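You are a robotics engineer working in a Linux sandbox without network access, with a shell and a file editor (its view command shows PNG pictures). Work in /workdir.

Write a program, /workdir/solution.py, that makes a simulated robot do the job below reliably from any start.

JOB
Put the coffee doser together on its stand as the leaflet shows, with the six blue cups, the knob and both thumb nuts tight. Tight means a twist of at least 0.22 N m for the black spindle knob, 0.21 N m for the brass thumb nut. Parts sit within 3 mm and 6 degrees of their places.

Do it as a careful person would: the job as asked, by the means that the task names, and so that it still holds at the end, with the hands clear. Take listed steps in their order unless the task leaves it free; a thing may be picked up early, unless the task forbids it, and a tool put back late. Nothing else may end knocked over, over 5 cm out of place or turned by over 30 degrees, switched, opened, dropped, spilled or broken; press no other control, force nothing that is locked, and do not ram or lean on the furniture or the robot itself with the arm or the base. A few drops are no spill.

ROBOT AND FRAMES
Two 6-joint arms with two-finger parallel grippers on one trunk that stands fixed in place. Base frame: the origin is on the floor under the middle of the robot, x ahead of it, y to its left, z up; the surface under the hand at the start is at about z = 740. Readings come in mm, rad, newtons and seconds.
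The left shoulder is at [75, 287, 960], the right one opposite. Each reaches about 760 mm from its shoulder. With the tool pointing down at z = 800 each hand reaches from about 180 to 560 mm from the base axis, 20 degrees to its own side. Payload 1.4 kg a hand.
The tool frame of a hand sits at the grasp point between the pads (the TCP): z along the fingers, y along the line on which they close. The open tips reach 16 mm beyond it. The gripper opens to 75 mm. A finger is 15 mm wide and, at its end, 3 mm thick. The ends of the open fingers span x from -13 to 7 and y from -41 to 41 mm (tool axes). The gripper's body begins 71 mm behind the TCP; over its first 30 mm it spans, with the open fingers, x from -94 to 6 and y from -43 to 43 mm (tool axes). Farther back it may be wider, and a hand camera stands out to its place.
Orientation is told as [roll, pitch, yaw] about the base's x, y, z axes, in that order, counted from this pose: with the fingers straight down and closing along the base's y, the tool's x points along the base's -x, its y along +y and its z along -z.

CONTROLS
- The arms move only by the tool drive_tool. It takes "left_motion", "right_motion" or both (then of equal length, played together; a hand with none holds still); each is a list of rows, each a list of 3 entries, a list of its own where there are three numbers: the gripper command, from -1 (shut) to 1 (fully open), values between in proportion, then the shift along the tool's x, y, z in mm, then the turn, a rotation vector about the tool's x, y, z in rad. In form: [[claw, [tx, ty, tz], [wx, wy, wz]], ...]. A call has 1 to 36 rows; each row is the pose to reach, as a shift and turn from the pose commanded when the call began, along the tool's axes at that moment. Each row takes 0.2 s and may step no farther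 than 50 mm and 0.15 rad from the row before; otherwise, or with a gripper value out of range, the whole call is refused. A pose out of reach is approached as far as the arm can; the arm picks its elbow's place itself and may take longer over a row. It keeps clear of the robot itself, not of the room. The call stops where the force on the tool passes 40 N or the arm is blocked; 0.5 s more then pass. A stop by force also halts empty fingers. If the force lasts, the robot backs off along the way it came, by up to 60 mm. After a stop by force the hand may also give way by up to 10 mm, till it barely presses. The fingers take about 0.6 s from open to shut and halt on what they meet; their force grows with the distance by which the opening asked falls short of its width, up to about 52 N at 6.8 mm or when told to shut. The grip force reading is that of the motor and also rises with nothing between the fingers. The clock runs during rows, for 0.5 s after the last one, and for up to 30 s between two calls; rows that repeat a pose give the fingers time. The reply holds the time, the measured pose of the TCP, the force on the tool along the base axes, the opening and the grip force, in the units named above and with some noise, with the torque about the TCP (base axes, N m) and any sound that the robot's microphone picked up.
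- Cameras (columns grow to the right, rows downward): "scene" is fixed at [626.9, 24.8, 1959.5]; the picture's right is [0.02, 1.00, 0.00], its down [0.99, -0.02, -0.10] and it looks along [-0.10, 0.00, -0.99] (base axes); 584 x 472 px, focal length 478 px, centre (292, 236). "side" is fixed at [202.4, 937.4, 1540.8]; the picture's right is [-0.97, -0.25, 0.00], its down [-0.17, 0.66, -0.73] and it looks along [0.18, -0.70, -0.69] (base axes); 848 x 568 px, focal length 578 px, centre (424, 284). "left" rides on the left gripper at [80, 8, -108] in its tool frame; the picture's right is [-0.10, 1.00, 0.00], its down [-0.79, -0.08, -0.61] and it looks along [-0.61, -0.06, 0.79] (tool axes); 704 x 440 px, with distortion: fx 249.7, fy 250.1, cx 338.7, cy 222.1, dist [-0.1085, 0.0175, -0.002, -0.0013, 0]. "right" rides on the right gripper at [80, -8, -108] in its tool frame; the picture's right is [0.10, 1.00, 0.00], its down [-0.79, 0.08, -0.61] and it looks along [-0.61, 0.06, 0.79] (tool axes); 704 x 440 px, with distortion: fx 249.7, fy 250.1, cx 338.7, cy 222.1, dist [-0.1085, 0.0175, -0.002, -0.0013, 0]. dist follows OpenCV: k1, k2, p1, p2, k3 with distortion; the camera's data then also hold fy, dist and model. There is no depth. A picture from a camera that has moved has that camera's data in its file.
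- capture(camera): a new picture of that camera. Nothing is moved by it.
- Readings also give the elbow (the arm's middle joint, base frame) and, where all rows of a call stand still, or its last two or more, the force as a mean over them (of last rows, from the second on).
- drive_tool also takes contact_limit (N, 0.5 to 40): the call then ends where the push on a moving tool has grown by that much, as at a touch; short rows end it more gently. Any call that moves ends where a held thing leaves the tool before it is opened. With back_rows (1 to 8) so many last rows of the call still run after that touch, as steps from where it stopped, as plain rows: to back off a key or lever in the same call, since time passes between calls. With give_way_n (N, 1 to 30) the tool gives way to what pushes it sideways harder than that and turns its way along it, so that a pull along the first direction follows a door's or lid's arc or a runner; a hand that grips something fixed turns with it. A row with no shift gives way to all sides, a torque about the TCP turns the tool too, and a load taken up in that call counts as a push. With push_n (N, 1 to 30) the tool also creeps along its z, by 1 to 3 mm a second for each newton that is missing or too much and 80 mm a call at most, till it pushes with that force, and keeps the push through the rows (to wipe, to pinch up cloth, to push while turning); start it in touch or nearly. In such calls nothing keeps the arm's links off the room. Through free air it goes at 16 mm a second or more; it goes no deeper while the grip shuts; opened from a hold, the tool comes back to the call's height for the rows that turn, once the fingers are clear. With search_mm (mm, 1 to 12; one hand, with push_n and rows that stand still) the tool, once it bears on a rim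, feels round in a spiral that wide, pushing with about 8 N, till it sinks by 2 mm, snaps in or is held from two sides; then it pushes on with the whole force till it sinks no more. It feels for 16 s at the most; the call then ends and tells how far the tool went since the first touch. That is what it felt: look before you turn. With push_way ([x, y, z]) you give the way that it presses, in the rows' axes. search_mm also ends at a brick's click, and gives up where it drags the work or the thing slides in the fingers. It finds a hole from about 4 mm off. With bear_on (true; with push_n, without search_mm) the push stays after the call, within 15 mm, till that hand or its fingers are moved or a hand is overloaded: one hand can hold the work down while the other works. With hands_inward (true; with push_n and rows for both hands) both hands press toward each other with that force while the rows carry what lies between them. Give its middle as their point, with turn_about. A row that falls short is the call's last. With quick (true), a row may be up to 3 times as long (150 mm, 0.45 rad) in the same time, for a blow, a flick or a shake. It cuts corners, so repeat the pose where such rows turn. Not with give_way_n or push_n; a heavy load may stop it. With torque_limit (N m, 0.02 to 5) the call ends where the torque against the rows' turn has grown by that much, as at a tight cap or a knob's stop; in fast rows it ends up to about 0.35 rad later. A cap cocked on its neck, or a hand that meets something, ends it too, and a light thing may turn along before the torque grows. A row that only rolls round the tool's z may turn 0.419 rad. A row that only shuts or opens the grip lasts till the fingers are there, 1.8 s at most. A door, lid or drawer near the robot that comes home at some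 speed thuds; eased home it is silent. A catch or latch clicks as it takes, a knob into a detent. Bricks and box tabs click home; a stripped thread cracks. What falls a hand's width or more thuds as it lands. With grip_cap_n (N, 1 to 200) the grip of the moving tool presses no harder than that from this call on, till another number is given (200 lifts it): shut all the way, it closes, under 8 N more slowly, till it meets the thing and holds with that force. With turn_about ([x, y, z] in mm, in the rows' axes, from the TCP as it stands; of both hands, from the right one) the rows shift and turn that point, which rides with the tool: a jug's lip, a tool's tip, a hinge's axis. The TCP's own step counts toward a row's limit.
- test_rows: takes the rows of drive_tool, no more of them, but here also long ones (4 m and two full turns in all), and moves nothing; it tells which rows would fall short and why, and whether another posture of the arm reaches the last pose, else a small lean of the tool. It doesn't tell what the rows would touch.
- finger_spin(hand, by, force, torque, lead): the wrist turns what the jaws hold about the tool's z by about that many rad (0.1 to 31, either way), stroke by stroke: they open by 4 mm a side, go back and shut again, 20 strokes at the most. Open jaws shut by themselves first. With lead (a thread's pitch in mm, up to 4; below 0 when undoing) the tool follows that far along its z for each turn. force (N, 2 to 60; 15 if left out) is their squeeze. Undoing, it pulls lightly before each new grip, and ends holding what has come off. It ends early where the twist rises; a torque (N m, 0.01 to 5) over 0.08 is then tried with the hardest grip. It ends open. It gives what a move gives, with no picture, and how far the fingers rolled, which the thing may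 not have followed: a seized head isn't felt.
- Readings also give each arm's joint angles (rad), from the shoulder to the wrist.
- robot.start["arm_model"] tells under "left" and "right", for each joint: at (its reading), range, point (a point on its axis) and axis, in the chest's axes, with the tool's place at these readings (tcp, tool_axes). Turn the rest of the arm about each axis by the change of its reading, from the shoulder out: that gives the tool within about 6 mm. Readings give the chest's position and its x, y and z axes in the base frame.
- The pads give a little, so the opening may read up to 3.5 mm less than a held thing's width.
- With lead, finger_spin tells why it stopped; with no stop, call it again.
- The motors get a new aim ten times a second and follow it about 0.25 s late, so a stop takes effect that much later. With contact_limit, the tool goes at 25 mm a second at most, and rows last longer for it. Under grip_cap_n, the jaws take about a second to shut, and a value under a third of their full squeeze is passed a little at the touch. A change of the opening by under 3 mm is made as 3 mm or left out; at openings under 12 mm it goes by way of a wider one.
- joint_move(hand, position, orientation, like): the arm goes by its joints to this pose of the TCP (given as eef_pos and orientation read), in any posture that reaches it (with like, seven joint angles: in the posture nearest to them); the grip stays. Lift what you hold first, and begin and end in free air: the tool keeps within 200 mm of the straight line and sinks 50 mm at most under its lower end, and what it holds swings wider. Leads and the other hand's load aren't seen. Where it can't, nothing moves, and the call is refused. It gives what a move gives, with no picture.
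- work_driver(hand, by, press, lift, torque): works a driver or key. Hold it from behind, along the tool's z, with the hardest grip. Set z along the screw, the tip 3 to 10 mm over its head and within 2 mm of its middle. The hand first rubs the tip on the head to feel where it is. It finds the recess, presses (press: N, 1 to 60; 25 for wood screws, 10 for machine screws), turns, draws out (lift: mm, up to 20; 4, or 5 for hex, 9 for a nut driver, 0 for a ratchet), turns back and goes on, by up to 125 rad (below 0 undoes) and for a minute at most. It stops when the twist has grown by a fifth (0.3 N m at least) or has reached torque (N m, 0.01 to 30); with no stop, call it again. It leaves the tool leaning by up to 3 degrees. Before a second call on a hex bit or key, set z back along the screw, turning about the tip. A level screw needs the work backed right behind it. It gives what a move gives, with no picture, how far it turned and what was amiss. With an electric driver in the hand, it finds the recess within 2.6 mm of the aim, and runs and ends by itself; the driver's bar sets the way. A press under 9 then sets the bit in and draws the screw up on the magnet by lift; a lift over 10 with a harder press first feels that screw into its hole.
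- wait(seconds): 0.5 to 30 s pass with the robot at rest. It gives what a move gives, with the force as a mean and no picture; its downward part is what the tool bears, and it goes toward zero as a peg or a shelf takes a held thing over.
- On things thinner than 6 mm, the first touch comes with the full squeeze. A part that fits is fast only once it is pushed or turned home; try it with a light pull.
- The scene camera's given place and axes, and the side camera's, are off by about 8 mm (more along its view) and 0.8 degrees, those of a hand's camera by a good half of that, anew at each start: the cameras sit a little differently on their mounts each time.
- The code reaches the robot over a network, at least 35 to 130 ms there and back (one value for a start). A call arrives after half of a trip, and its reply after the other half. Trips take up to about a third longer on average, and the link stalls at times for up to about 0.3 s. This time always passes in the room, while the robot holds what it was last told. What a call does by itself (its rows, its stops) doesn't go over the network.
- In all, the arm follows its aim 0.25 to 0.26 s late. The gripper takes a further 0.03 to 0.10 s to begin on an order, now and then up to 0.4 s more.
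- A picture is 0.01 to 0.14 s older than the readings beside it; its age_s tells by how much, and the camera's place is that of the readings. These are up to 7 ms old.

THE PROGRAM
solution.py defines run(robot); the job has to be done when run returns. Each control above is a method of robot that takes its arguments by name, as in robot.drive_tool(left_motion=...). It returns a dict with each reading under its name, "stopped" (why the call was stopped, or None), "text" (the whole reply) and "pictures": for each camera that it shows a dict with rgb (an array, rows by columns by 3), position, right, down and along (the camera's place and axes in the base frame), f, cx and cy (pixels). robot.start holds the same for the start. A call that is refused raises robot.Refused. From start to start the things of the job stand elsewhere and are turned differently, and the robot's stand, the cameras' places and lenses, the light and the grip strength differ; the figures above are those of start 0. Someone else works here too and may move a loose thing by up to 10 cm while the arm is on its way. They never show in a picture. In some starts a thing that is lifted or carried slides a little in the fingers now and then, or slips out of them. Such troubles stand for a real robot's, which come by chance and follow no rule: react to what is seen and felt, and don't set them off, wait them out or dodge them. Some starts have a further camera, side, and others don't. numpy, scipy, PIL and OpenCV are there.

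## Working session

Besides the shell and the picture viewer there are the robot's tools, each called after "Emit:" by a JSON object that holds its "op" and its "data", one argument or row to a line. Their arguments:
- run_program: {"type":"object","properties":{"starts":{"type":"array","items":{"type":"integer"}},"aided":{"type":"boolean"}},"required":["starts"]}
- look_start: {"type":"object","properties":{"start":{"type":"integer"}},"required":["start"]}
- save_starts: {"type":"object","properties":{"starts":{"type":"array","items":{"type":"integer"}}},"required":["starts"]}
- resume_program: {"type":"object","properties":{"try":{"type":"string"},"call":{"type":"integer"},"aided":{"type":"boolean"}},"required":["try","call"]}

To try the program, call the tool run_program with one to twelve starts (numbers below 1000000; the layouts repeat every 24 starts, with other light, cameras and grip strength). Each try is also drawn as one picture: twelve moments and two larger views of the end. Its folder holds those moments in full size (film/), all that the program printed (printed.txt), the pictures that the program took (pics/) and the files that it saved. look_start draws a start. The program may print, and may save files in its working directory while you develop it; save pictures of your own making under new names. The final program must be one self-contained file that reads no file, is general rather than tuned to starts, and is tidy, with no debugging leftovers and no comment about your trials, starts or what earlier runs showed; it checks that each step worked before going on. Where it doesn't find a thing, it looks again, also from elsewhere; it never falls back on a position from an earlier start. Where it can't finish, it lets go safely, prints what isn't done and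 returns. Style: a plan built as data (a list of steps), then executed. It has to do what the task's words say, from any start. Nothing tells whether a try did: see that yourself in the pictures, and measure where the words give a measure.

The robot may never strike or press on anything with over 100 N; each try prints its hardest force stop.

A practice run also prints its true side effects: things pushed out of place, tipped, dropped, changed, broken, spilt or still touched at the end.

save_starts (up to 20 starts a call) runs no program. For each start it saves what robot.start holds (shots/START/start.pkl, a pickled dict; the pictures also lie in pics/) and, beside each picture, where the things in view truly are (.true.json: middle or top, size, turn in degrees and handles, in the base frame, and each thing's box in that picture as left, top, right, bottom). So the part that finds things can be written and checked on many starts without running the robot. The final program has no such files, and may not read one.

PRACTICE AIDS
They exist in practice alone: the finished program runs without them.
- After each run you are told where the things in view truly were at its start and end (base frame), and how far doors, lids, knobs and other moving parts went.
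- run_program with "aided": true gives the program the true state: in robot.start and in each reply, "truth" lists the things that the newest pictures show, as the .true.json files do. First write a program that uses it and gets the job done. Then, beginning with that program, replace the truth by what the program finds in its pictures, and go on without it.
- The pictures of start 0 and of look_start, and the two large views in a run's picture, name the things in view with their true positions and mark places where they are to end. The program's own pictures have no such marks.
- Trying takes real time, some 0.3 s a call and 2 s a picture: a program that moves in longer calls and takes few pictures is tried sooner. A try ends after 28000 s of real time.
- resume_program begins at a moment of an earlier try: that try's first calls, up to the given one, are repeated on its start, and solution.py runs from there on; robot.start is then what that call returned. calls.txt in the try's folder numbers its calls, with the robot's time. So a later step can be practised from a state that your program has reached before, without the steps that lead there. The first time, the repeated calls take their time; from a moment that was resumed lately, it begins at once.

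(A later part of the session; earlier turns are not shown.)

```bash
cd /workdir; cat src/e_arm.py src/f_bench.py
```

```text
# ---------------------------------------------------------------- one arm

OPEN = 75.0
FRICTION = np.array([7.4, 13.0, 8.0, 8.0, 9.2, 7.0]) * 1e-3       # how far each joint trails its command
PLAY = np.array([2.4, 0, 0, 0, 1.2, 0]) * 1e-3                    # how far its reading runs ahead of it
STIFFNESS = np.array([80.0, 80.0, 80.0, 40.0, 10.0, 10.0])        # N m / rad
MID_POSTURE = np.array([0, 0.7, 1.2, 1.0, 1.57, 0])
# What may differ between read and true pose: the joints' zeros, sag and gain, the tool's seat and the shoulder's.
FLAW_SIZES = np.r_[[0.04] * 6, [0.01] * 6, [0.01] * 6, 3, 3, 3, [0.01] * 3, 15, 15, 4, 0.008, 0.008, 0.02]


class Trouble(Exception):
    """A step went wrong in a way that a new attempt may mend."""


def gravity(side, q, load):
    """The torque that the arm's weight and its load put on each joint."""
    tool, points, axes = chain(side, q)
    centres = [(points[..., k, :] + points[..., k + 1, :]) / 2 for k in (1, 2, 3)]
    centres += [origin(tool) - 110 * tool[..., :3, 2] - 35 * tool[..., :3, 0], origin(tool)]
    torque = 0
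    for centre, mass, last in zip(centres, (1.5, 1.0, 0.7, 0.9, load), (1, 2, 3, 5, 5)):
        lever = np.cross(centre[..., None, :] - points, -UP * 9.81e-3 * mass)
        torque = torque + (axes * lever).sum(-1) * (np.arange(6) <= last)
    return torque


def flawed(side, q, load, flaws):
    """The tool's true pose at these readings."""
    zero, sag, gain, seat, base = np.moveaxis(flaws.reshape(flaws.shape[:-1] + (5, 6)), -2, 0)
    tool = chain(side, q + zero + sag * gravity(side, q, load) + gain * (q - MID_POSTURE))[0]
    mount = shift(*shoulder(side))
    return twisted(mount, base) @ inv(mount) @ tool @ twisted(np.eye(4), seat)


def eased(count):
    """Shares of a way for so many rows, with a soft start and a softer end."""
    u = np.arange(1, count + 1) / count
    return np.clip(u + (np.sin(np.pi * u) * 0.15 - np.sin(2 * np.pi * u) * 0.07), 0, 1)


class Arm:
    """Moves one arm by true poses: it learns how its readings err and makes up for the joints' friction."""

    def __init__(self, robot, hand):
        self.robot, self.hand, self.side = robot, hand, SIDE[hand]
        self.flaws, self.flaw_doubt = np.zeros(30), np.diag(FLAW_SIZES ** 2)
        self.sightings, self.latest = [], None
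        self.mount = nominal_mount(self.side)
        self.opening, self.load, self.held, self.hold, self.least_gap = OPEN, 0.0, None, None, 0.0
        self.bias, self.drag = np.zeros(6), np.zeros(6)
        self.aim = self.q = np.delete(robot.start[hand + '_joint angles'], 2)
        self.read(robot.start)

    def read(self, reply):
        q = np.delete(reply[self.hand + '_joint angles'], 2)
        position = origin(chain(self.side, q)[0])
        J = jacobian(self.side, q, position)[:3]
        q = q + np.linalg.solve(J.T @ J + 1.2e5 * np.eye(6), J.T @ (reply[self.hand + '_eef_pos'] - position))
        pulled = np.abs(self.aim - q) > 0.002
        self.q = np.where(pulled, q - PLAY * np.sign(self.aim - q), np.clip(self.q, q - PLAY, q + PLAY))
        self.gap = reply[self.hand + '_finger_gap']
        self.reply, self.reading = reply, q

    # ---- read and true poses

    def pose_at(self, q):
        T = flawed(self.side, q, self.load, self.flaws)
        if self.latest is None:
            return T
        seen_at, rest = self.latest
        return twisted(T, rest * np.exp(-(norm(q - seen_at)[..., None] / 0.8) ** 2))

    def pose(self):
        return self.pose_at(self.q)

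    def joints_for(self, T):
        read = T
        for _ in range(4):
            q = solve_joints(self.side, read)
            read = chain(self.side, q)[0] @ inv(self.pose_at(q)) @ T
        return solve_joints(self.side, read)

    def true_joints(self, q):
        T = self.pose_at(q)
        T[..., :3, 3] = origin(chain(self.side, q)[0])
        return solve_joints(self.side, T)

    def margin(self, q):
        return np.minimum(joint_margin(q), joint_margin(self.true_joints(q)))

    def camera_model(self, q, load):
        """The camera's pose at these readings, and how it changes with each flaw."""
        T = flawed(self.side, q, load, self.flaws) @ self.mount
        nudged = flawed(self.side, q, load, self.flaws + np.diag(FLAW_SIZES * 1e-3)) @ self.mount
        return T, between(T, nudged).T / (FLAW_SIZES * 1e-3)

    def camera_doubt(self):
        J = self.camera_model(self.q, self.load)[1]
        return J @ self.flaw_doubt @ J.T + spread(0.8, 0.8, 0.8, 0.004, 0.004, 0.004)

    def learn(self, camera, information):
        """Fits the arm's flaws anew, with one more picture that tells where its camera truly is."""
        scatter = spread(0.5, 0.5, 0.5, 0.002, 0.002, 0.002)
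        self.sightings.append((self.q, self.load, camera, information @ np.linalg.inv(np.eye(6) + scatter @ information)))
        for _ in range(3 if len(self.sightings) < 8 else 1):
            H, b = np.diag(FLAW_SIZES ** -2.0), -self.flaws / FLAW_SIZES ** 2
            for q, load, seen, weight in self.sightings:
                T, J = self.camera_model(q, load)
                miss = between(T, seen)
                if len(self.sightings) > 7:
                    weight = weight / max(1.0, miss @ weight @ miss / 20)
                H, b = H + J.T @ weight @ J, b + J.T @ weight @ miss
            self.flaw_doubt = np.linalg.inv(H)
            self.flaws = self.flaws + self.flaw_doubt @ b
        self.latest = self.q, between(flawed(self.side, self.q, self.load, self.flaws), camera @ inv(self.mount))

    # ---- moving

    def send(self, aims, openings, **options):
        """Commands the joints through these angles, a row each."""
        for i in range(0, len(aims), 36):
            rows = inv(chain(self.side, self.aim)[0]) @ chain(self.side, np.array(aims[i:i + 36]))[0]
            motion = [[float(np.clip(2 * opening / OPEN - 1, -1, 1)), twist[:3].tolist(), twist[3:].tolist()]
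                      for opening, twist in zip(openings[i:], between(np.eye(4), rows))]
            try:
                reply = self.robot.drive_tool(**{self.hand + '_motion': motion}, **options)
            except self.robot.Refused as refusal:
                raise Trouble(f'a move of the {self.hand} arm was refused: {refusal}')
            self.aim, self.opening = np.array(aims[i:i + 36][-1]), openings[i:i + 36][-1]
            self.read(reply)
            if self.reply['stopped']:
                self.aim = self.reading
                raise Trouble(f'the {self.hand} arm was stopped: {self.reply["stopped"]}')
            if self.held and not self.grips():
                raise Trouble(f'the {self.held.name} has slipped out')

    def grips(self):
        return self.gap > self.least_gap

    def set_fingers(self, opening):
        self.send([self.aim] * 3, [opening] * 3)

    def rest(self, seconds):
        self.read(self.robot.wait(seconds=seconds))

    def anchor(self):
        """Commands the present pose outright, so that the command is known again.  Only for free air."""
        self.aim, T = self.q.copy(), chain(self.side, self.q)[0]
        angles = Rotation.from_matrix((T @ DOWN)[:3, :3]).as_euler('xyz')
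        self.read(self.robot.joint_move(hand=self.hand, position=origin(T).tolist(), orientation=angles.tolist()))

    def give(self, q, wrench):
        """How far beyond these angles the joints must be commanded to bear the load and exert the wrench."""
        J = jacobian(self.side, q, origin(chain(self.side, q)[0]))
        wrench = (np.asarray(wrench, float) + np.r_[UP * 9.81 * self.load, 0, 0, 0]) * [1e-3, 1e-3, 1e-3, 1, 1, 1]
        return self.bias + (wrench[..., None, :] @ J)[..., 0, :] / STIFFNESS

    def drive(self, path, opening=None, wrench=None, rest=2, **options):
        """Sets the fingers, then takes the joints along the path of readings, commanding each ahead by its friction.

        `wrench` is what the tool is to exert; without one it is taken to move through free air.  Where the elbow's
        true angle parts from its reading, as near full stretch, the arm goes slowly so that the hand keeps its way."""
        path, start = np.array(path), self.q
        opening = self.opening if opening is None else opening
        aims, before, last = [self.aim] * (opening != self.opening), self.q, self.aim
        stops = np.vstack([start, path])
        drifts = np.abs(np.diff((self.true_joints(stops) - stops)[:, 2]))
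        for q, give, drift in zip(path, self.give(path, np.zeros(6) if wrench is None else wrench), drifts):
            self.drag = np.clip(self.drag + (q - before) / 0.002, -1, 1)
            aim = np.clip(q + give + FRICTION * self.drag, JOINT_LOW, JOINT_HIGH)
            step = between(chain(self.side, last)[0], chain(self.side, aim)[0])
            count = int(max(norm(step[:3]) / 45, norm(step[3:]) / 0.14, drift / 0.01)) + 1
            aims += [last + (aim - last) * (k + 1) / count for k in range(count)]
            before, last = q, aim
        self.send(aims + [last] * rest, [opening] * (len(aims) + rest), **options)
        DEBUG.drive(self, start, path, wrench)  #dbg
        if wrench is None:
            self.bias = self.bias + 0.3 * np.clip(path[-1] - self.q, -0.02, 0.02) * (np.abs(self.q - start) > 0.01)

    def line(self, goal, speed=20.0, start=None):
        """The path of readings along a straight line, at about `speed` mm a row."""
        start = self.pose() if start is None else start
        way = between(start, goal)
        count = int(max(norm(way[:3]), 300 * norm(way[3:])) / speed) + 2
        return self.joints_for(twisted(start, eased(count)[:, None] * way))

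    def settle(self, goal, point, within=0.5, tries=8):
        """Nudges the joints, the wrist's most of all, till a point of the tool is where `goal` has it."""
        target = apply(goal, [point])[0]
        weights = np.array([1, 1, 0.3, 40, 40, 40]) ** 2
        for i in range(tries + 1):
            pose = self.pose()
            at = apply(pose, [point])[0]
            miss = np.r_[target - at, between(pose, goal)[3:]]
            if i == tries or (norm(miss[:2]) < within and abs(miss[2]) < 3 * within and norm(miss[3:]) < 0.015):
                return norm(miss[:2])
            J = jacobian(self.side, self.q, at)
            best = None
            for moving in ([3], [4], [3, 4], [3, 4, 5], [0, 3, 4, 5], [2, 3, 4, 5], [1, 2, 3, 4, 5], [0, 1, 2, 3, 4, 5]):
                step = np.zeros(6)
                step[moving] = np.linalg.solve((J[:, moving].T * weights) @ J[:, moving], (J[:, moving].T * weights) @ miss)
                cost = weights @ (J @ step - miss) ** 2 + (weights @ (0.002 * J[:, moving]) ** 2).sum()
                if best is None or cost < best[0]:
                    best = cost, step
            step, lag = best[1], self.aim - self.q - self.give(self.q, np.zeros(6))
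            way = np.sign(step) * (np.abs(step) > 0.0008)
            aim = np.where(way == 0, self.aim, self.aim + step + way * np.maximum(0.75 * FRICTION - way * lag, 0))
            self.drag = np.where(way == 0, self.drag, way)
            self.send([aim] * 2, [self.opening] * 2)


# ---------------------------------------------------------------- looking at the bench

WORK_AREA = (150, 860, -620, 690)
SURE = {'stand': 1.2, 'leaflet': 1.0, 'holder': 1.75, 'hopper': 1.3}
DOUBTS = {'loose': spread(3, 3, 0, 0, 0, 0.04), 'placed': spread(0.4, 0.4, 0.3, 0.003, 0.003, 0.02),
          'held': spread(0.8, 0.8, 0.8, 0.015, 0.015, 0.02)}
SLIDE = spread(5, 0.5, 5, 0.01, 0.1, 0.01)
ASTRAY = spread(10, 10, 10, 0.035, 0.035, 0.02)
Fit = namedtuple('Fit', 'quality camera poses support information')


def sure(name):
    """The score from which such a thing counts as seen."""
    return SURE.get(name, 1.8)


class Bench:
    """What is known of the things on the table, and the ways of finding it out."""

    def __init__(self, robot):
        self.robot, self.things, self.table_colours = robot, [], {}
        self.arms = [Arm(robot, hand) for hand in SIDE]
        self.scene_pose, self.doubted, self.attempt = None, set(), 0

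    def all(self, name, state=None):
        return [thing for thing in self.things if thing.name == name and state in (None, thing.state)]

    def one(self, name):
        return self.all(name)[0]

    def others(self, thing):
        return [other for other in self.things if other is not thing]

    def picture(self, camera):
        view = View(self.robot.capture(camera=camera)['pictures'][camera])
        view.table_colour = self.table_colours.get(camera)
        return view

    # ---- the scene camera

    def overview(self):
        view = self.picture('scene')
        if self.scene_pose is None:
            view.table_colour = self.table_colours['scene'] = view.measure_table()
        else:
            view.pose = self.scene_pose
            known = [thing for thing in self.things if thing.name in GRIPS or thing.name == 'stand']
            adjust(view, known, {}, spread(4, 4, 4, 0.004, 0.004, 0.004), (2, 1.5, 1, 1))
        self.scene_pose = view.pose
        return view

    def find(self, view, name, spots, count=1, without=None):
        """Things of this kind that the picture shows on the table, besides the known ones."""
        things = self.others(without)
        rest, yaws = shift(z=TABLE), [0.0]
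        if name == 'leaflet':
            rest, yaws = rest @ turn(0, np.pi / 2), np.arange(-12, 13, 3) * DEG
        elif name == 'stand':
            yaws = np.arange(-8, 9, 4) * DEG
        elif name == 'bridge':
            yaws = np.arange(0, 180, 6) * DEG
        found = search(view, name, rest, spots, yaws, things, 3 if name == 'hopper' else count)
        if name == 'hopper' and not self.all('holder'):
            hints = found + search(view, 'holder', rest, spots, yaws, things, 3)
            found += [self.hopper_in_holder(view, origin(hint.pose), things) for _, hint in hints]
        found.sort(key=lambda f: -f[0])
        print('   find', name, [(round(float(s), 2), origin(t.pose).round(1).tolist()) for s, t in found[:count + 1]])  #dbg
        return [thing for score, thing in found[:count] if score > sure(name)]

    def hopper_in_holder(self, view, place, things):
        """The hopper and the holder under it show only dimly, so they are scored together."""
        hopper = Thing('hopper', shift(*place[:2], TABLE + 6))
        score = polish(view, hopper, things, False)
        holder = Thing('holder', upright(*origin(hopper.pose)[:2], TABLE, yaw_of(self.one('stand').pose)))
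        return score + polish(view, holder, things, False) - 0.8, hopper

    def take_stock(self, view, area=WORK_AREA):
        """Looks for whatever is still missing."""
        for name, kind in KINDS.items():
            if len(self.all(name)) < kind.count:
                spots = grid(*area, 7 if name in ('bridge', 'leaflet') else 4)
                self.things += self.find(view, name, spots, kind.count - len(self.all(name)))

    def survey(self):
        """Follows the loose things in a picture of the scene, forgets those that are gone and looks for them anew."""
        view = self.overview()
        for thing in [thing for thing in self.things if thing.state == 'loose']:
            probe = Thing(thing.name, thing.pose)
            if polish(view, probe, self.others(thing), False) < sure(thing.name) - 0.25:
                print('   gone', thing.name, origin(thing.pose))  #dbg
                self.things.remove(thing)
            elif norm(origin(probe.pose) - origin(thing.pose)) > 5:
                thing.pose = probe.pose
        self.take_stock(view)
        return view

    # ---- the hands' cameras

    def hand_view(self, arm):
        view = self.picture(arm.hand)
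        view.mount, view.gap, view.pose = arm.mount, arm.gap, arm.pose() @ arm.mount
        return view

    def shows(self, view, thing):
        """Whether the picture shows the thing where it is thought to be; None if too little of it is in sight."""
        things = self.others(thing)
        if len(visible_edges(view, thing, things)[0]) < 0.3 * len(visible_edges(view, thing, None)[0]) + 4:
            return None
        found = share(adjust(view, [thing], {}, STILL, (1,), things)[0], [thing])
        score = likeness(view, thing, np.zeros((1, 3)), things)[0] + 3 * found
        if score < 2.6: print('   shows', thing.name, round(score, 2), round(found, 2))  #dbg
        return bool(score > (1.7 if thing.name == 'hopper' else 2.25))

    def follow_slide(self, arm, view):
        """Finds the held thing anew if it has slid between the pads."""
        tool, fits = view.pose @ inv(arm.mount), []
        axes = np.kron(np.eye(2), tool[:3, :3])
        arm.held.pose = tool @ inv(arm.hold)
        for move in (np.eye(4), lock_on(view, [arm.held], tool, axes @ SLIDE @ axes.T)):
            probe = Thing(arm.held.name, move @ arm.held.pose)
            fits.append((share(adjust(view, [probe], {probe: DOUBTS['held']}, STILL, (2, 1.5, 1, 1))[0], [probe]), probe.pose))
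        print('   slide', fits[0][0], fits[1][0], between(fits[0][1], fits[1][1]) * [1, 1, 1, 1e3, 1e3, 1e3]) if fits[1][0] > fits[0][0] + 0.03 else 0  #dbg
        if fits[1][0] > fits[0][0] + 0.08:
            arm.hold = inv(fits[1][1]) @ tool

    def fit_view(self, arm, view, doubts, doubt):
        """Fits the camera and the things near it to the picture, and leaves all as it was."""
        camera = view.pose
        near = [thing for thing in self.things if thing.name not in ('leaflet', 'platform', 'holder')
                and norm(thing.middle() - origin(camera)) < 330 + 2 * thing.size]
        doubts = {**{thing: DOUBTS[thing.state] for thing in near if thing.state in DOUBTS}, **doubts}
        before = {thing: thing.pose for thing in near}
        if doubt[3:, 3:].trace() > 0.02 ** 2:
            view.pose = inv(lock_on(view, [thing for thing in near if thing is not arm.held], camera, doubt)) @ camera
        if arm.held:
            arm.held.pose = view.pose @ inv(arm.mount) @ inv(arm.hold)
        support, information = adjust(view, near, doubts, doubt, others=[t for t in self.things if t not in near])
        firm = [thing for thing in near if thing.state in ('fixed', 'placed') and thing in support]
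        quality = share(support, firm) if sum(len(support[thing]) for thing in firm) > 80 else None
        fit = Fit(quality, view.pose, {thing: thing.pose for thing in support}, support, information)
        view.pose = camera
        for thing in near:
            thing.pose = before[thing]
        return fit

    def look(self, arm, doubts=None, view=None):
        """Takes a picture with the hand's camera and learns from it the hand's pose and those of the things in sight."""
        for patient in (True, False):
            view, doubt = view or self.hand_view(arm), arm.camera_doubt()
            if arm.held:
                self.follow_slide(arm, view)
            fit = self.fit_view(arm, view, doubts or {}, doubt)
            if fit.quality is not None and fit.quality < 0.55:
                wide = self.fit_view(arm, view, doubts or {}, doubt + ASTRAY)
                print('   wide', fit.quality, wide.quality)  #dbg
                fit = wide if (wide.quality or 0) > fit.quality + 0.06 else fit
            surprise = between(view.pose, fit.camera)
            if not patient or surprise @ np.linalg.solve(doubt + ASTRAY / 16, surprise) < 16:
                break
            print('   surprise', surprise * [1, 1, 1, 1e3, 1e3, 1e3])  #dbg
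            arm.rest(3.0)
            view = None
        predicted = view.pose  #dbg
        view.pose, view.support = fit.camera, fit.support
        seen = [thing for thing in fit.poses if share(fit.support, [thing]) > (0.3 if thing.name == 'hopper' else 0.4)]
        for thing in seen:
            thing.pose = fit.poses[thing]
        if arm.held in seen:
            arm.hold = inv(arm.held.pose) @ view.pose @ inv(arm.mount)
        if any(thing is not arm.held for thing in seen):
            arm.learn(view.pose, fit.information)
        DEBUG.look(self, arm, view, predicted)  #dbg
        return view
```

```bash
cd /workdir; cat src/g_planner.py src/h_skills.py
```

```text
# ---------------------------------------------------------------- keeping clear of things

def hand_cloud(arm, opening, step):
    """Points on the hand in its tool frame, and the room that each of them needs."""
    if step not in SURFACES:
        SURFACES[step] = (np.vstack([hull.surface(step) for hull in FINGER]),
                          np.vstack([hull.surface(2.5 * step) for hull in BODY]))
    finger, body = SURFACES[step]
    camera = origin(arm.mount) - 6 * arm.mount[:3, 2]
    stalk = segment(camera, (0, 0, -150), 12)[0]
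    points = np.vstack([apply(f, finger) for f in finger_frames(opening)] + [body, stalk, [camera]])
    return points, np.r_[np.tile(3 * ramp(finger[:, 2], -10, -50), 2), [5] * len(body), [11] * len(stalk), 18]


SURFACES = {}


def clearance(arm, q, opening, things, step=4.0, carried=None):
    """How near the arm comes to the table and to each of the things at each of these readings."""
    points, room = hand_cloud(arm, opening, step)
    if carried is not None:
        points, room = np.vstack([points, carried]), np.r_[room, np.zeros(len(carried))]
    tool = arm.pose_at(q)
    read, joints, _ = chain(arm.side, q)
    shares = np.linspace(0, 1, 4)[:, None]
    links = [joints[:, k, None] + shares * (joints[:, k + 1, None] - joints[:, k, None]) * 0.8 ** (k == 2) for k in (2, 3)]
    points = np.concatenate([apply(tool, points), apply(tool @ inv(read), np.concatenate(links, 1))], 1)
    room = np.r_[room, [45] * 8]
    gaps = [(points[..., 2] - TABLE - room).min(1)]
    for thing in things:
        P, distance = thing.local(points), np.full(points.shape[:2], 60.0)
        near = (P[..., 2] < thing.high + 30 + room) & (norm(P[..., :2]) < thing.reach + 30 + room)
        if near.any():
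            P[..., 2] = np.where(P[..., 2] > thing.low, np.maximum(P[..., 2], thing.waist), P[..., 2])
            distance[near] = np.min([solid.distance(P[near]) for solid in thing.solids], 0) - room[np.nonzero(near)[1]]
        gaps.append(np.minimum(distance.min(1), 30) - (10 if thing.name in ('platform', 'leaflet') else 0))
    return np.array(gaps).T


def within_reach(arm, T, margin=0.06):
    """The pose, drawn toward the shoulder as far as the arm needs."""
    inward = unit((shoulder(arm.side) - origin(T)) * [1, 1, 0])
    poses = shift(*(np.arange(0, 400, 4)[:, None] * inward).T) @ T
    fits = arm.margin(arm.joints_for(poses)) > margin
    return poses[fits.argmax()]


def route(arm, goal, things):
    """A path of readings to the goal that passes above all things."""
    start, end, routes = arm.pose(), arm.joints_for(goal), []
    carried = None
    if arm.held:
        carried = apply(inv(arm.hold), outline(arm.held.solids, UP * 1e4, 6.0)[0])
        carried = np.vstack([carried, apply(inv(arm.hold), outline(arm.held.solids, UP * -1e4, 6.0)[0])])
    things = [thing for thing in things if thing is not arm.held]
    hang = 50 if arm.held else 20
    lowest = 0 if norm((origin(goal) - origin(start))[:2]) < 60 else TABLE + 100 + hang
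    for height in (lowest, 900, 930, 960, 990, 1020, 1060, 1100):
        tops = [arm.joints_for(within_reach(arm, shift(z=max(height - T[2, 3], 0)) @ T)) if T[2, 3] < height else q
                for T, q in ((start, arm.q), (goal, end))]
        stops = np.array([arm.q, *tops, end])
        ends = between(arm.pose_at(stops[:-1]), arm.pose_at(stops[1:]))
        marks = np.r_[0, np.cumsum(np.maximum(norm(ends[:, :3]), 280 * norm(ends[:, 3:])) + 1e-6)]
        along = marks[-1] * eased(int(marks[-1] / 28) + 3)
        path = np.stack([np.interp(along, marks, joint) for joint in stops.T], 1)
        dense = np.vstack([arm.q, np.stack([(np.vstack([arm.q, path[:-1]]) + path) / 2, path], 1).reshape(-1, 6)])
        gaps = clearance(arm, dense, max(arm.gap, arm.opening), things, 8.0, carried)
        away = np.r_[0, np.c_[(np.r_[0, along[:-1]] + along) / 2, along].ravel()][:, None]
        wanted = np.minimum(np.minimum(gaps[0] - 2 + 0.2 * away, gaps[-1] - 2 + 0.2 * (marks[-1] - away)), 18)
        routes.append((min((gaps - wanted).min(), 1000 * joint_margin(stops[1:3]).min()), path))
        if routes[-1][0] >= 0:
            break
    lack, path = max(routes, key=lambda r: r[0])
    if lack < 0: print('   route lacks', lack)  #dbg
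    if lack < -12:
        raise Trouble(f'the {arm.hand} arm has no free way')
    return path


# ---------------------------------------------------------------- choosing grasps

# width: what the pads meet.  tip: the fingertips' height over the part's foot.  top: where the gripped face ends.
# room: how much wider the fingers pass.  mass is in kg.
# spots: the ways to grip, as x and y on the part, extra height, roll in degrees, and cost.
Grip = namedtuple('Grip', 'width tip top room mass spots')
CENTRE = [(0, 0, 0, 0, 0)]
GRIPS = {
    'plate': Grip(26.0, 12.5, 22.0, 9, 0.26, CENTRE),
    'rotor': Grip(37.8, 14.0, 36.0, 9, 0.33, CENTRE),
    'cup': Grip(32.8, 17.0, 36.0, 8, 0.02, CENTRE + [(0, 0, 10, 0, 1)]),
    'disc': Grip(31.4, 9.5, 24.0, 9, 0.26, CENTRE),
    'spacer': Grip(21.2, 20.0, 45.0, 9, 0.02, CENTRE + [(0, 0, 13, 0, 1)]),
    'knob': Grip(39.0, 7.0, 21.0, 11, 0.03, CENTRE + [(0, 0, 5, 0, 1)]),
    'bridge': Grip(46.2, 2.5, 12.0, 8, 0.3, [(x, 0, 0, roll, abs(x) / 25 + abs(roll) / 4)
                                              for x in (-45, -32, -20, 20) for roll in (-4, 0, 4)]),
    'nut': Grip(27.6, 3.5, 15.0, 10, 0.05, CENTRE + [(0, 0, 3, 0, 1)]),
    'hopper': Grip(3.0, 68.0, 84.0, 17, 0.05, [(0, 39, 0, 0, 0), (0, -39, 0, 0, 0)]),
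    'lid': Grip(22.4, 15.0, 31.0, 10, 0.05, CENTRE + [(0, 0, 7, 0, 1)]),
}
LEANS = np.array([8, 16, 23, 30, 35, 40, 44, 48, 52, 56, 59, 62]) * DEG
YAWS = np.arange(36) * 10 * DEG
Grasp = namedtuple('Grasp', 'cost thing arm hold goal')


def holds_of(name):
    """The tool's poses in the part's frame, by lean, spot and yaw."""
    grip, poses = GRIPS[name], []
    for lean, (x, y, z, roll, _) in product(LEANS, grip.spots):
        R = turn(0, roll * DEG) @ pointing(0, lean)
        lowest = min(apply(R @ finger, [PAD_BACK, TIP])[:, 2].min() for finger in finger_frames(grip.width))
        ahead, aside, _ = apply(R, [(-1, 0, 14.6 - (grip.top - grip.tip - z) / 2)])[0]
        poses.append(turn(2, YAWS) @ shift(x - ahead, y - aside, grip.tip + z - lowest) @ R)
    return np.reshape(poses, (len(LEANS), len(grip.spots), len(YAWS), 4, 4))


def hold_costs(arm, name):
    """What each hold costs in itself: infinite where the hand is in the part's way."""
    grip = GRIPS[name]
    costs = ((LEANS[:, None, None] - 20 * DEG) / (25 * DEG)) ** 2 + np.array(grip.spots)[:, 4:] + 0 * YAWS
    if name == 'bridge':
        costs[..., np.arange(36) % 18 > 0] = np.inf
    if name != 'hopper':
        points, room = hand_cloud(arm, grip.width + grip.room, 4.0)
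        gaps = Thing(name, np.eye(4)).distance(apply(holds_of(name)[:, :, 0], points)) - room
        costs[gaps.min(-1) < 0] = np.inf
    return costs


def reach_costs(arm, tools, rise):
    """What these poses cost the arm if it has to get so much higher too: infinite where it can't."""
    q = arm.joints_for(tools)
    margin = np.minimum(arm.margin(q), arm.margin(arm.joints_for(shift(z=rise) @ tools)) + 0.02)
    costs = 4 * np.exp(-np.maximum(margin, 0) / 0.12) + 0.5 * q[..., 5] ** 2 + 0.5 * (q[..., 4] - 1.57) ** 2
    return np.where(margin > 0.03, costs, np.inf)


def place_costs(arm, name, pose, things, rise, wanted=True):
    """What each hold costs with the part at this pose: infinite where it is out of reach or hits something."""
    tools, grip = pose @ holds_of(name), GRIPS[name]
    costs = np.where(wanted, reach_costs(arm, tools, rise), np.inf)
    fits = np.isfinite(costs)
    if fits.any():
        near = [thing for thing in things if norm(thing.middle() - origin(pose)) < thing.size + 300]
        gaps = clearance(arm, arm.joints_for(tools[fits]), grip.width + grip.room, near)
        crowding = 4 * np.exp(-gaps[:, 1:] / 3).sum(1) + 2 * np.exp(-gaps[:, 0] / 3)
        costs[fits] += np.where(gaps.min(1) > 0.5, crowding, np.inf)
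    return costs


def turned_costs(costs):
    """The costs of the holds for each turn of the part in place."""
    return np.array([np.roll(costs, -k, -1) for k in range(len(YAWS))])


def like_turns(name):
    """For each turn of a part: 0 if it leaves the part looking the same, else infinite."""
    return np.where(np.arange(len(YAWS)) % (round(KINDS[name].period / YAWS[1]) or 1) == 0, 0, np.inf)


def best_grasp(thing, arm, at_start, at_goal, goal, turn_costs):
    """The cheapest hold that serves at both ends, where the part may end turned at these costs."""
    total = at_start + turned_costs(at_goal) + turn_costs[:, None, None, None]
    k, *index = np.unravel_index(total.argmin(), total.shape)
    return Grasp(total.min(), thing, arm, holds_of(thing.name)[tuple(index)], goal @ turn(2, YAWS[k]))


def free_spots(bench, view, thing):
    """Places on the table with room for the part, and what its nearness to other things costs there at each turn."""
    spots = np.vstack([grid(200, 640, -520, 560, 35), origin(thing.pose)[:2]])
    poses = shift(*spots.T, TABLE)[:, None] @ turn(2, YAWS if thing.name == 'bridge' else YAWS[:1])
    rim = outline(thing.solids, UP * 1e4, thing.size / 5)[0] * [1, 1, 0]
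    points = apply(poses, np.vstack([rim, rim / 2, rim + 14 * unit(rim)]) + 2 * UP)
    gaps = np.min([other.distance(points + UP * other.waist * (other.name == 'hopper')).min(-1)
                   for other in bench.others(thing)], 0)
    bare = (view.colour_score('table', view.pixels(points)) > 0.5) | (thing.distance(points) < 12)
    costs = np.where((gaps > 0) & (bare.mean(-1) > 0.95), 3 * np.exp(-gaps / 15), np.inf)
    return [(pose[0], cost + 0 * YAWS) for pose, cost in zip(poses, costs) if np.isfinite(cost).any()]


def best_stopover(bench, view, thing, at_start, at_goal):
    """The cheapest way to a place on the table from which the part can go to its goal in a new hold.

    `at_start` and `at_goal` hold each arm's costs; without `at_goal` any place will do."""
    name, holds = thing.name, holds_of(thing.name)

    def plan(pose, turn_costs, at_stop):
        if at_goal:
            turn_costs = turn_costs + np.min([(turned_costs(at_stop[arm]) + at_goal[arm]).min((1, 2, 3)) for arm in at_goal], 0)
        return min((best_grasp(thing, arm, at_start[arm], at_stop[arm], pose, turn_costs) for arm in at_start), key=cost_of)

    def roughly(spot):
        return plan(*spot, {arm: reach_costs(arm, spot[0] @ holds, 0) for arm in bench.arms}).cost

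    plans = [plan(*spot, {arm: place_costs(arm, name, spot[0], bench.others(thing), 30) for arm in bench.arms})
             for spot in sorted(free_spots(bench, view, thing), key=roughly)[:5]]
    return min(plans, key=cost_of, default=Grasp(np.inf, thing, None, None, None))


def cost_of(grasp):
    return grasp.cost


# ---------------------------------------------------------------- getting about and getting ready

def parking_pose(arm):
    return shift(*shoulder(arm.side)) @ turn(2, arm.side * 83 * DEG) @ shift(260, 0, 70) @ pointing(0, 12 * DEG)


def parked(arm):
    return norm(origin(arm.pose()) - origin(parking_pose(arm))) < 60


def park(bench, arm):
    if not parked(arm):
        arm.drive(route(arm, parking_pose(arm), bench.things))


def travel(bench, arm, goal):
    for other in bench.arms:
        if other is not arm:
            park(bench, other)
    arm.drive(route(arm, goal, bench.things))


def clear_view(bench):
    """A picture of the scene with both arms out of the way."""
    for arm in bench.arms:
        park(bench, arm)
    return bench.overview()


def hunt(bench, name):
    """Looks for a missing part with the scene camera, then with the hands' cameras from over the table."""
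    for arm in bench.arms:
        park(bench, arm)
    bench.survey()
    for arm, yaw in product(bench.arms, (-45, -10, 25)):
        if bench.all(name, 'loose'):
            return
        arm.opening = OPEN
        pose = upright(*shoulder(arm.side), arm.side * yaw * DEG) @ shift(400, 0, 50) @ pointing(0, 12 * DEG)
        travel(bench, arm, within_reach(arm, pose, 0.2))
        x, y, _ = origin(pose)
        bench.things += bench.find(bench.look(arm), name, grid(max(x - 250, 170), x + 330, y - 280, y + 280, 4))
    if not bench.all(name, 'loose'):
        raise Trouble(f'the {name} is nowhere to be seen')


def calibrate(bench, arm):
    """Looks at the stand from several postures, to learn where the camera sits and how the arm's readings err."""
    stand = origin(bench.one('stand').pose)
    towards = np.arctan2(*(stand - shoulder(arm.side))[1::-1])
    for i, (ahead, aside, height, yaw, lean) in enumerate([
            (-30, 0, 250, 0, 12), (-40, 90, 200, -35, 30), (-130, 0, 150, 0, 35), (-40, -90, 200, 35, 30),
            (-150, -120, 130, 50, 8), (-150, 120, 130, -50, 8), (20, 0, 190, 0, 42)]):
        pose = upright(*stand, towards) @ shift(ahead, aside, height) @ pointing(yaw * DEG, lean * DEG)
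        travel(bench, arm, within_reach(arm, pose, 0.2 if i else 0.3))
        view = None
        if i == 0:
            arm.rest(1.5)
            view = bench.hand_view(arm)
            arm.mount = view.mount = find_mount(view, arm.mount)
            view.pose = arm.pose() @ arm.mount
            print('   mount', between(nominal_mount(arm.side), arm.mount) * [1, 1, 1, 1e3, 1e3, 1e3])  #dbg
        view = bench.look(arm, view=view)
        if i == 0:
            bench.table_colours[arm.hand] = view.measure_table(bench.things)


def prepare(bench):
    bench.things = [Thing('platform', np.eye(4))]
    for arm in bench.arms:
        park(bench, arm)
        arm.anchor()
    bench.scene_pose = None
    bench.take_stock(bench.overview())
    if not bench.all('stand'):
        raise Trouble('the stand is nowhere to be seen')
    for arm in bench.arms[::-1]:
        calibrate(bench, arm)
    bench.one('platform').pose = shift(*np.mean([arm.flaws[24:26] for arm in bench.arms], 0))
    DEBUG.save(bench, 'ready')  #dbg
```

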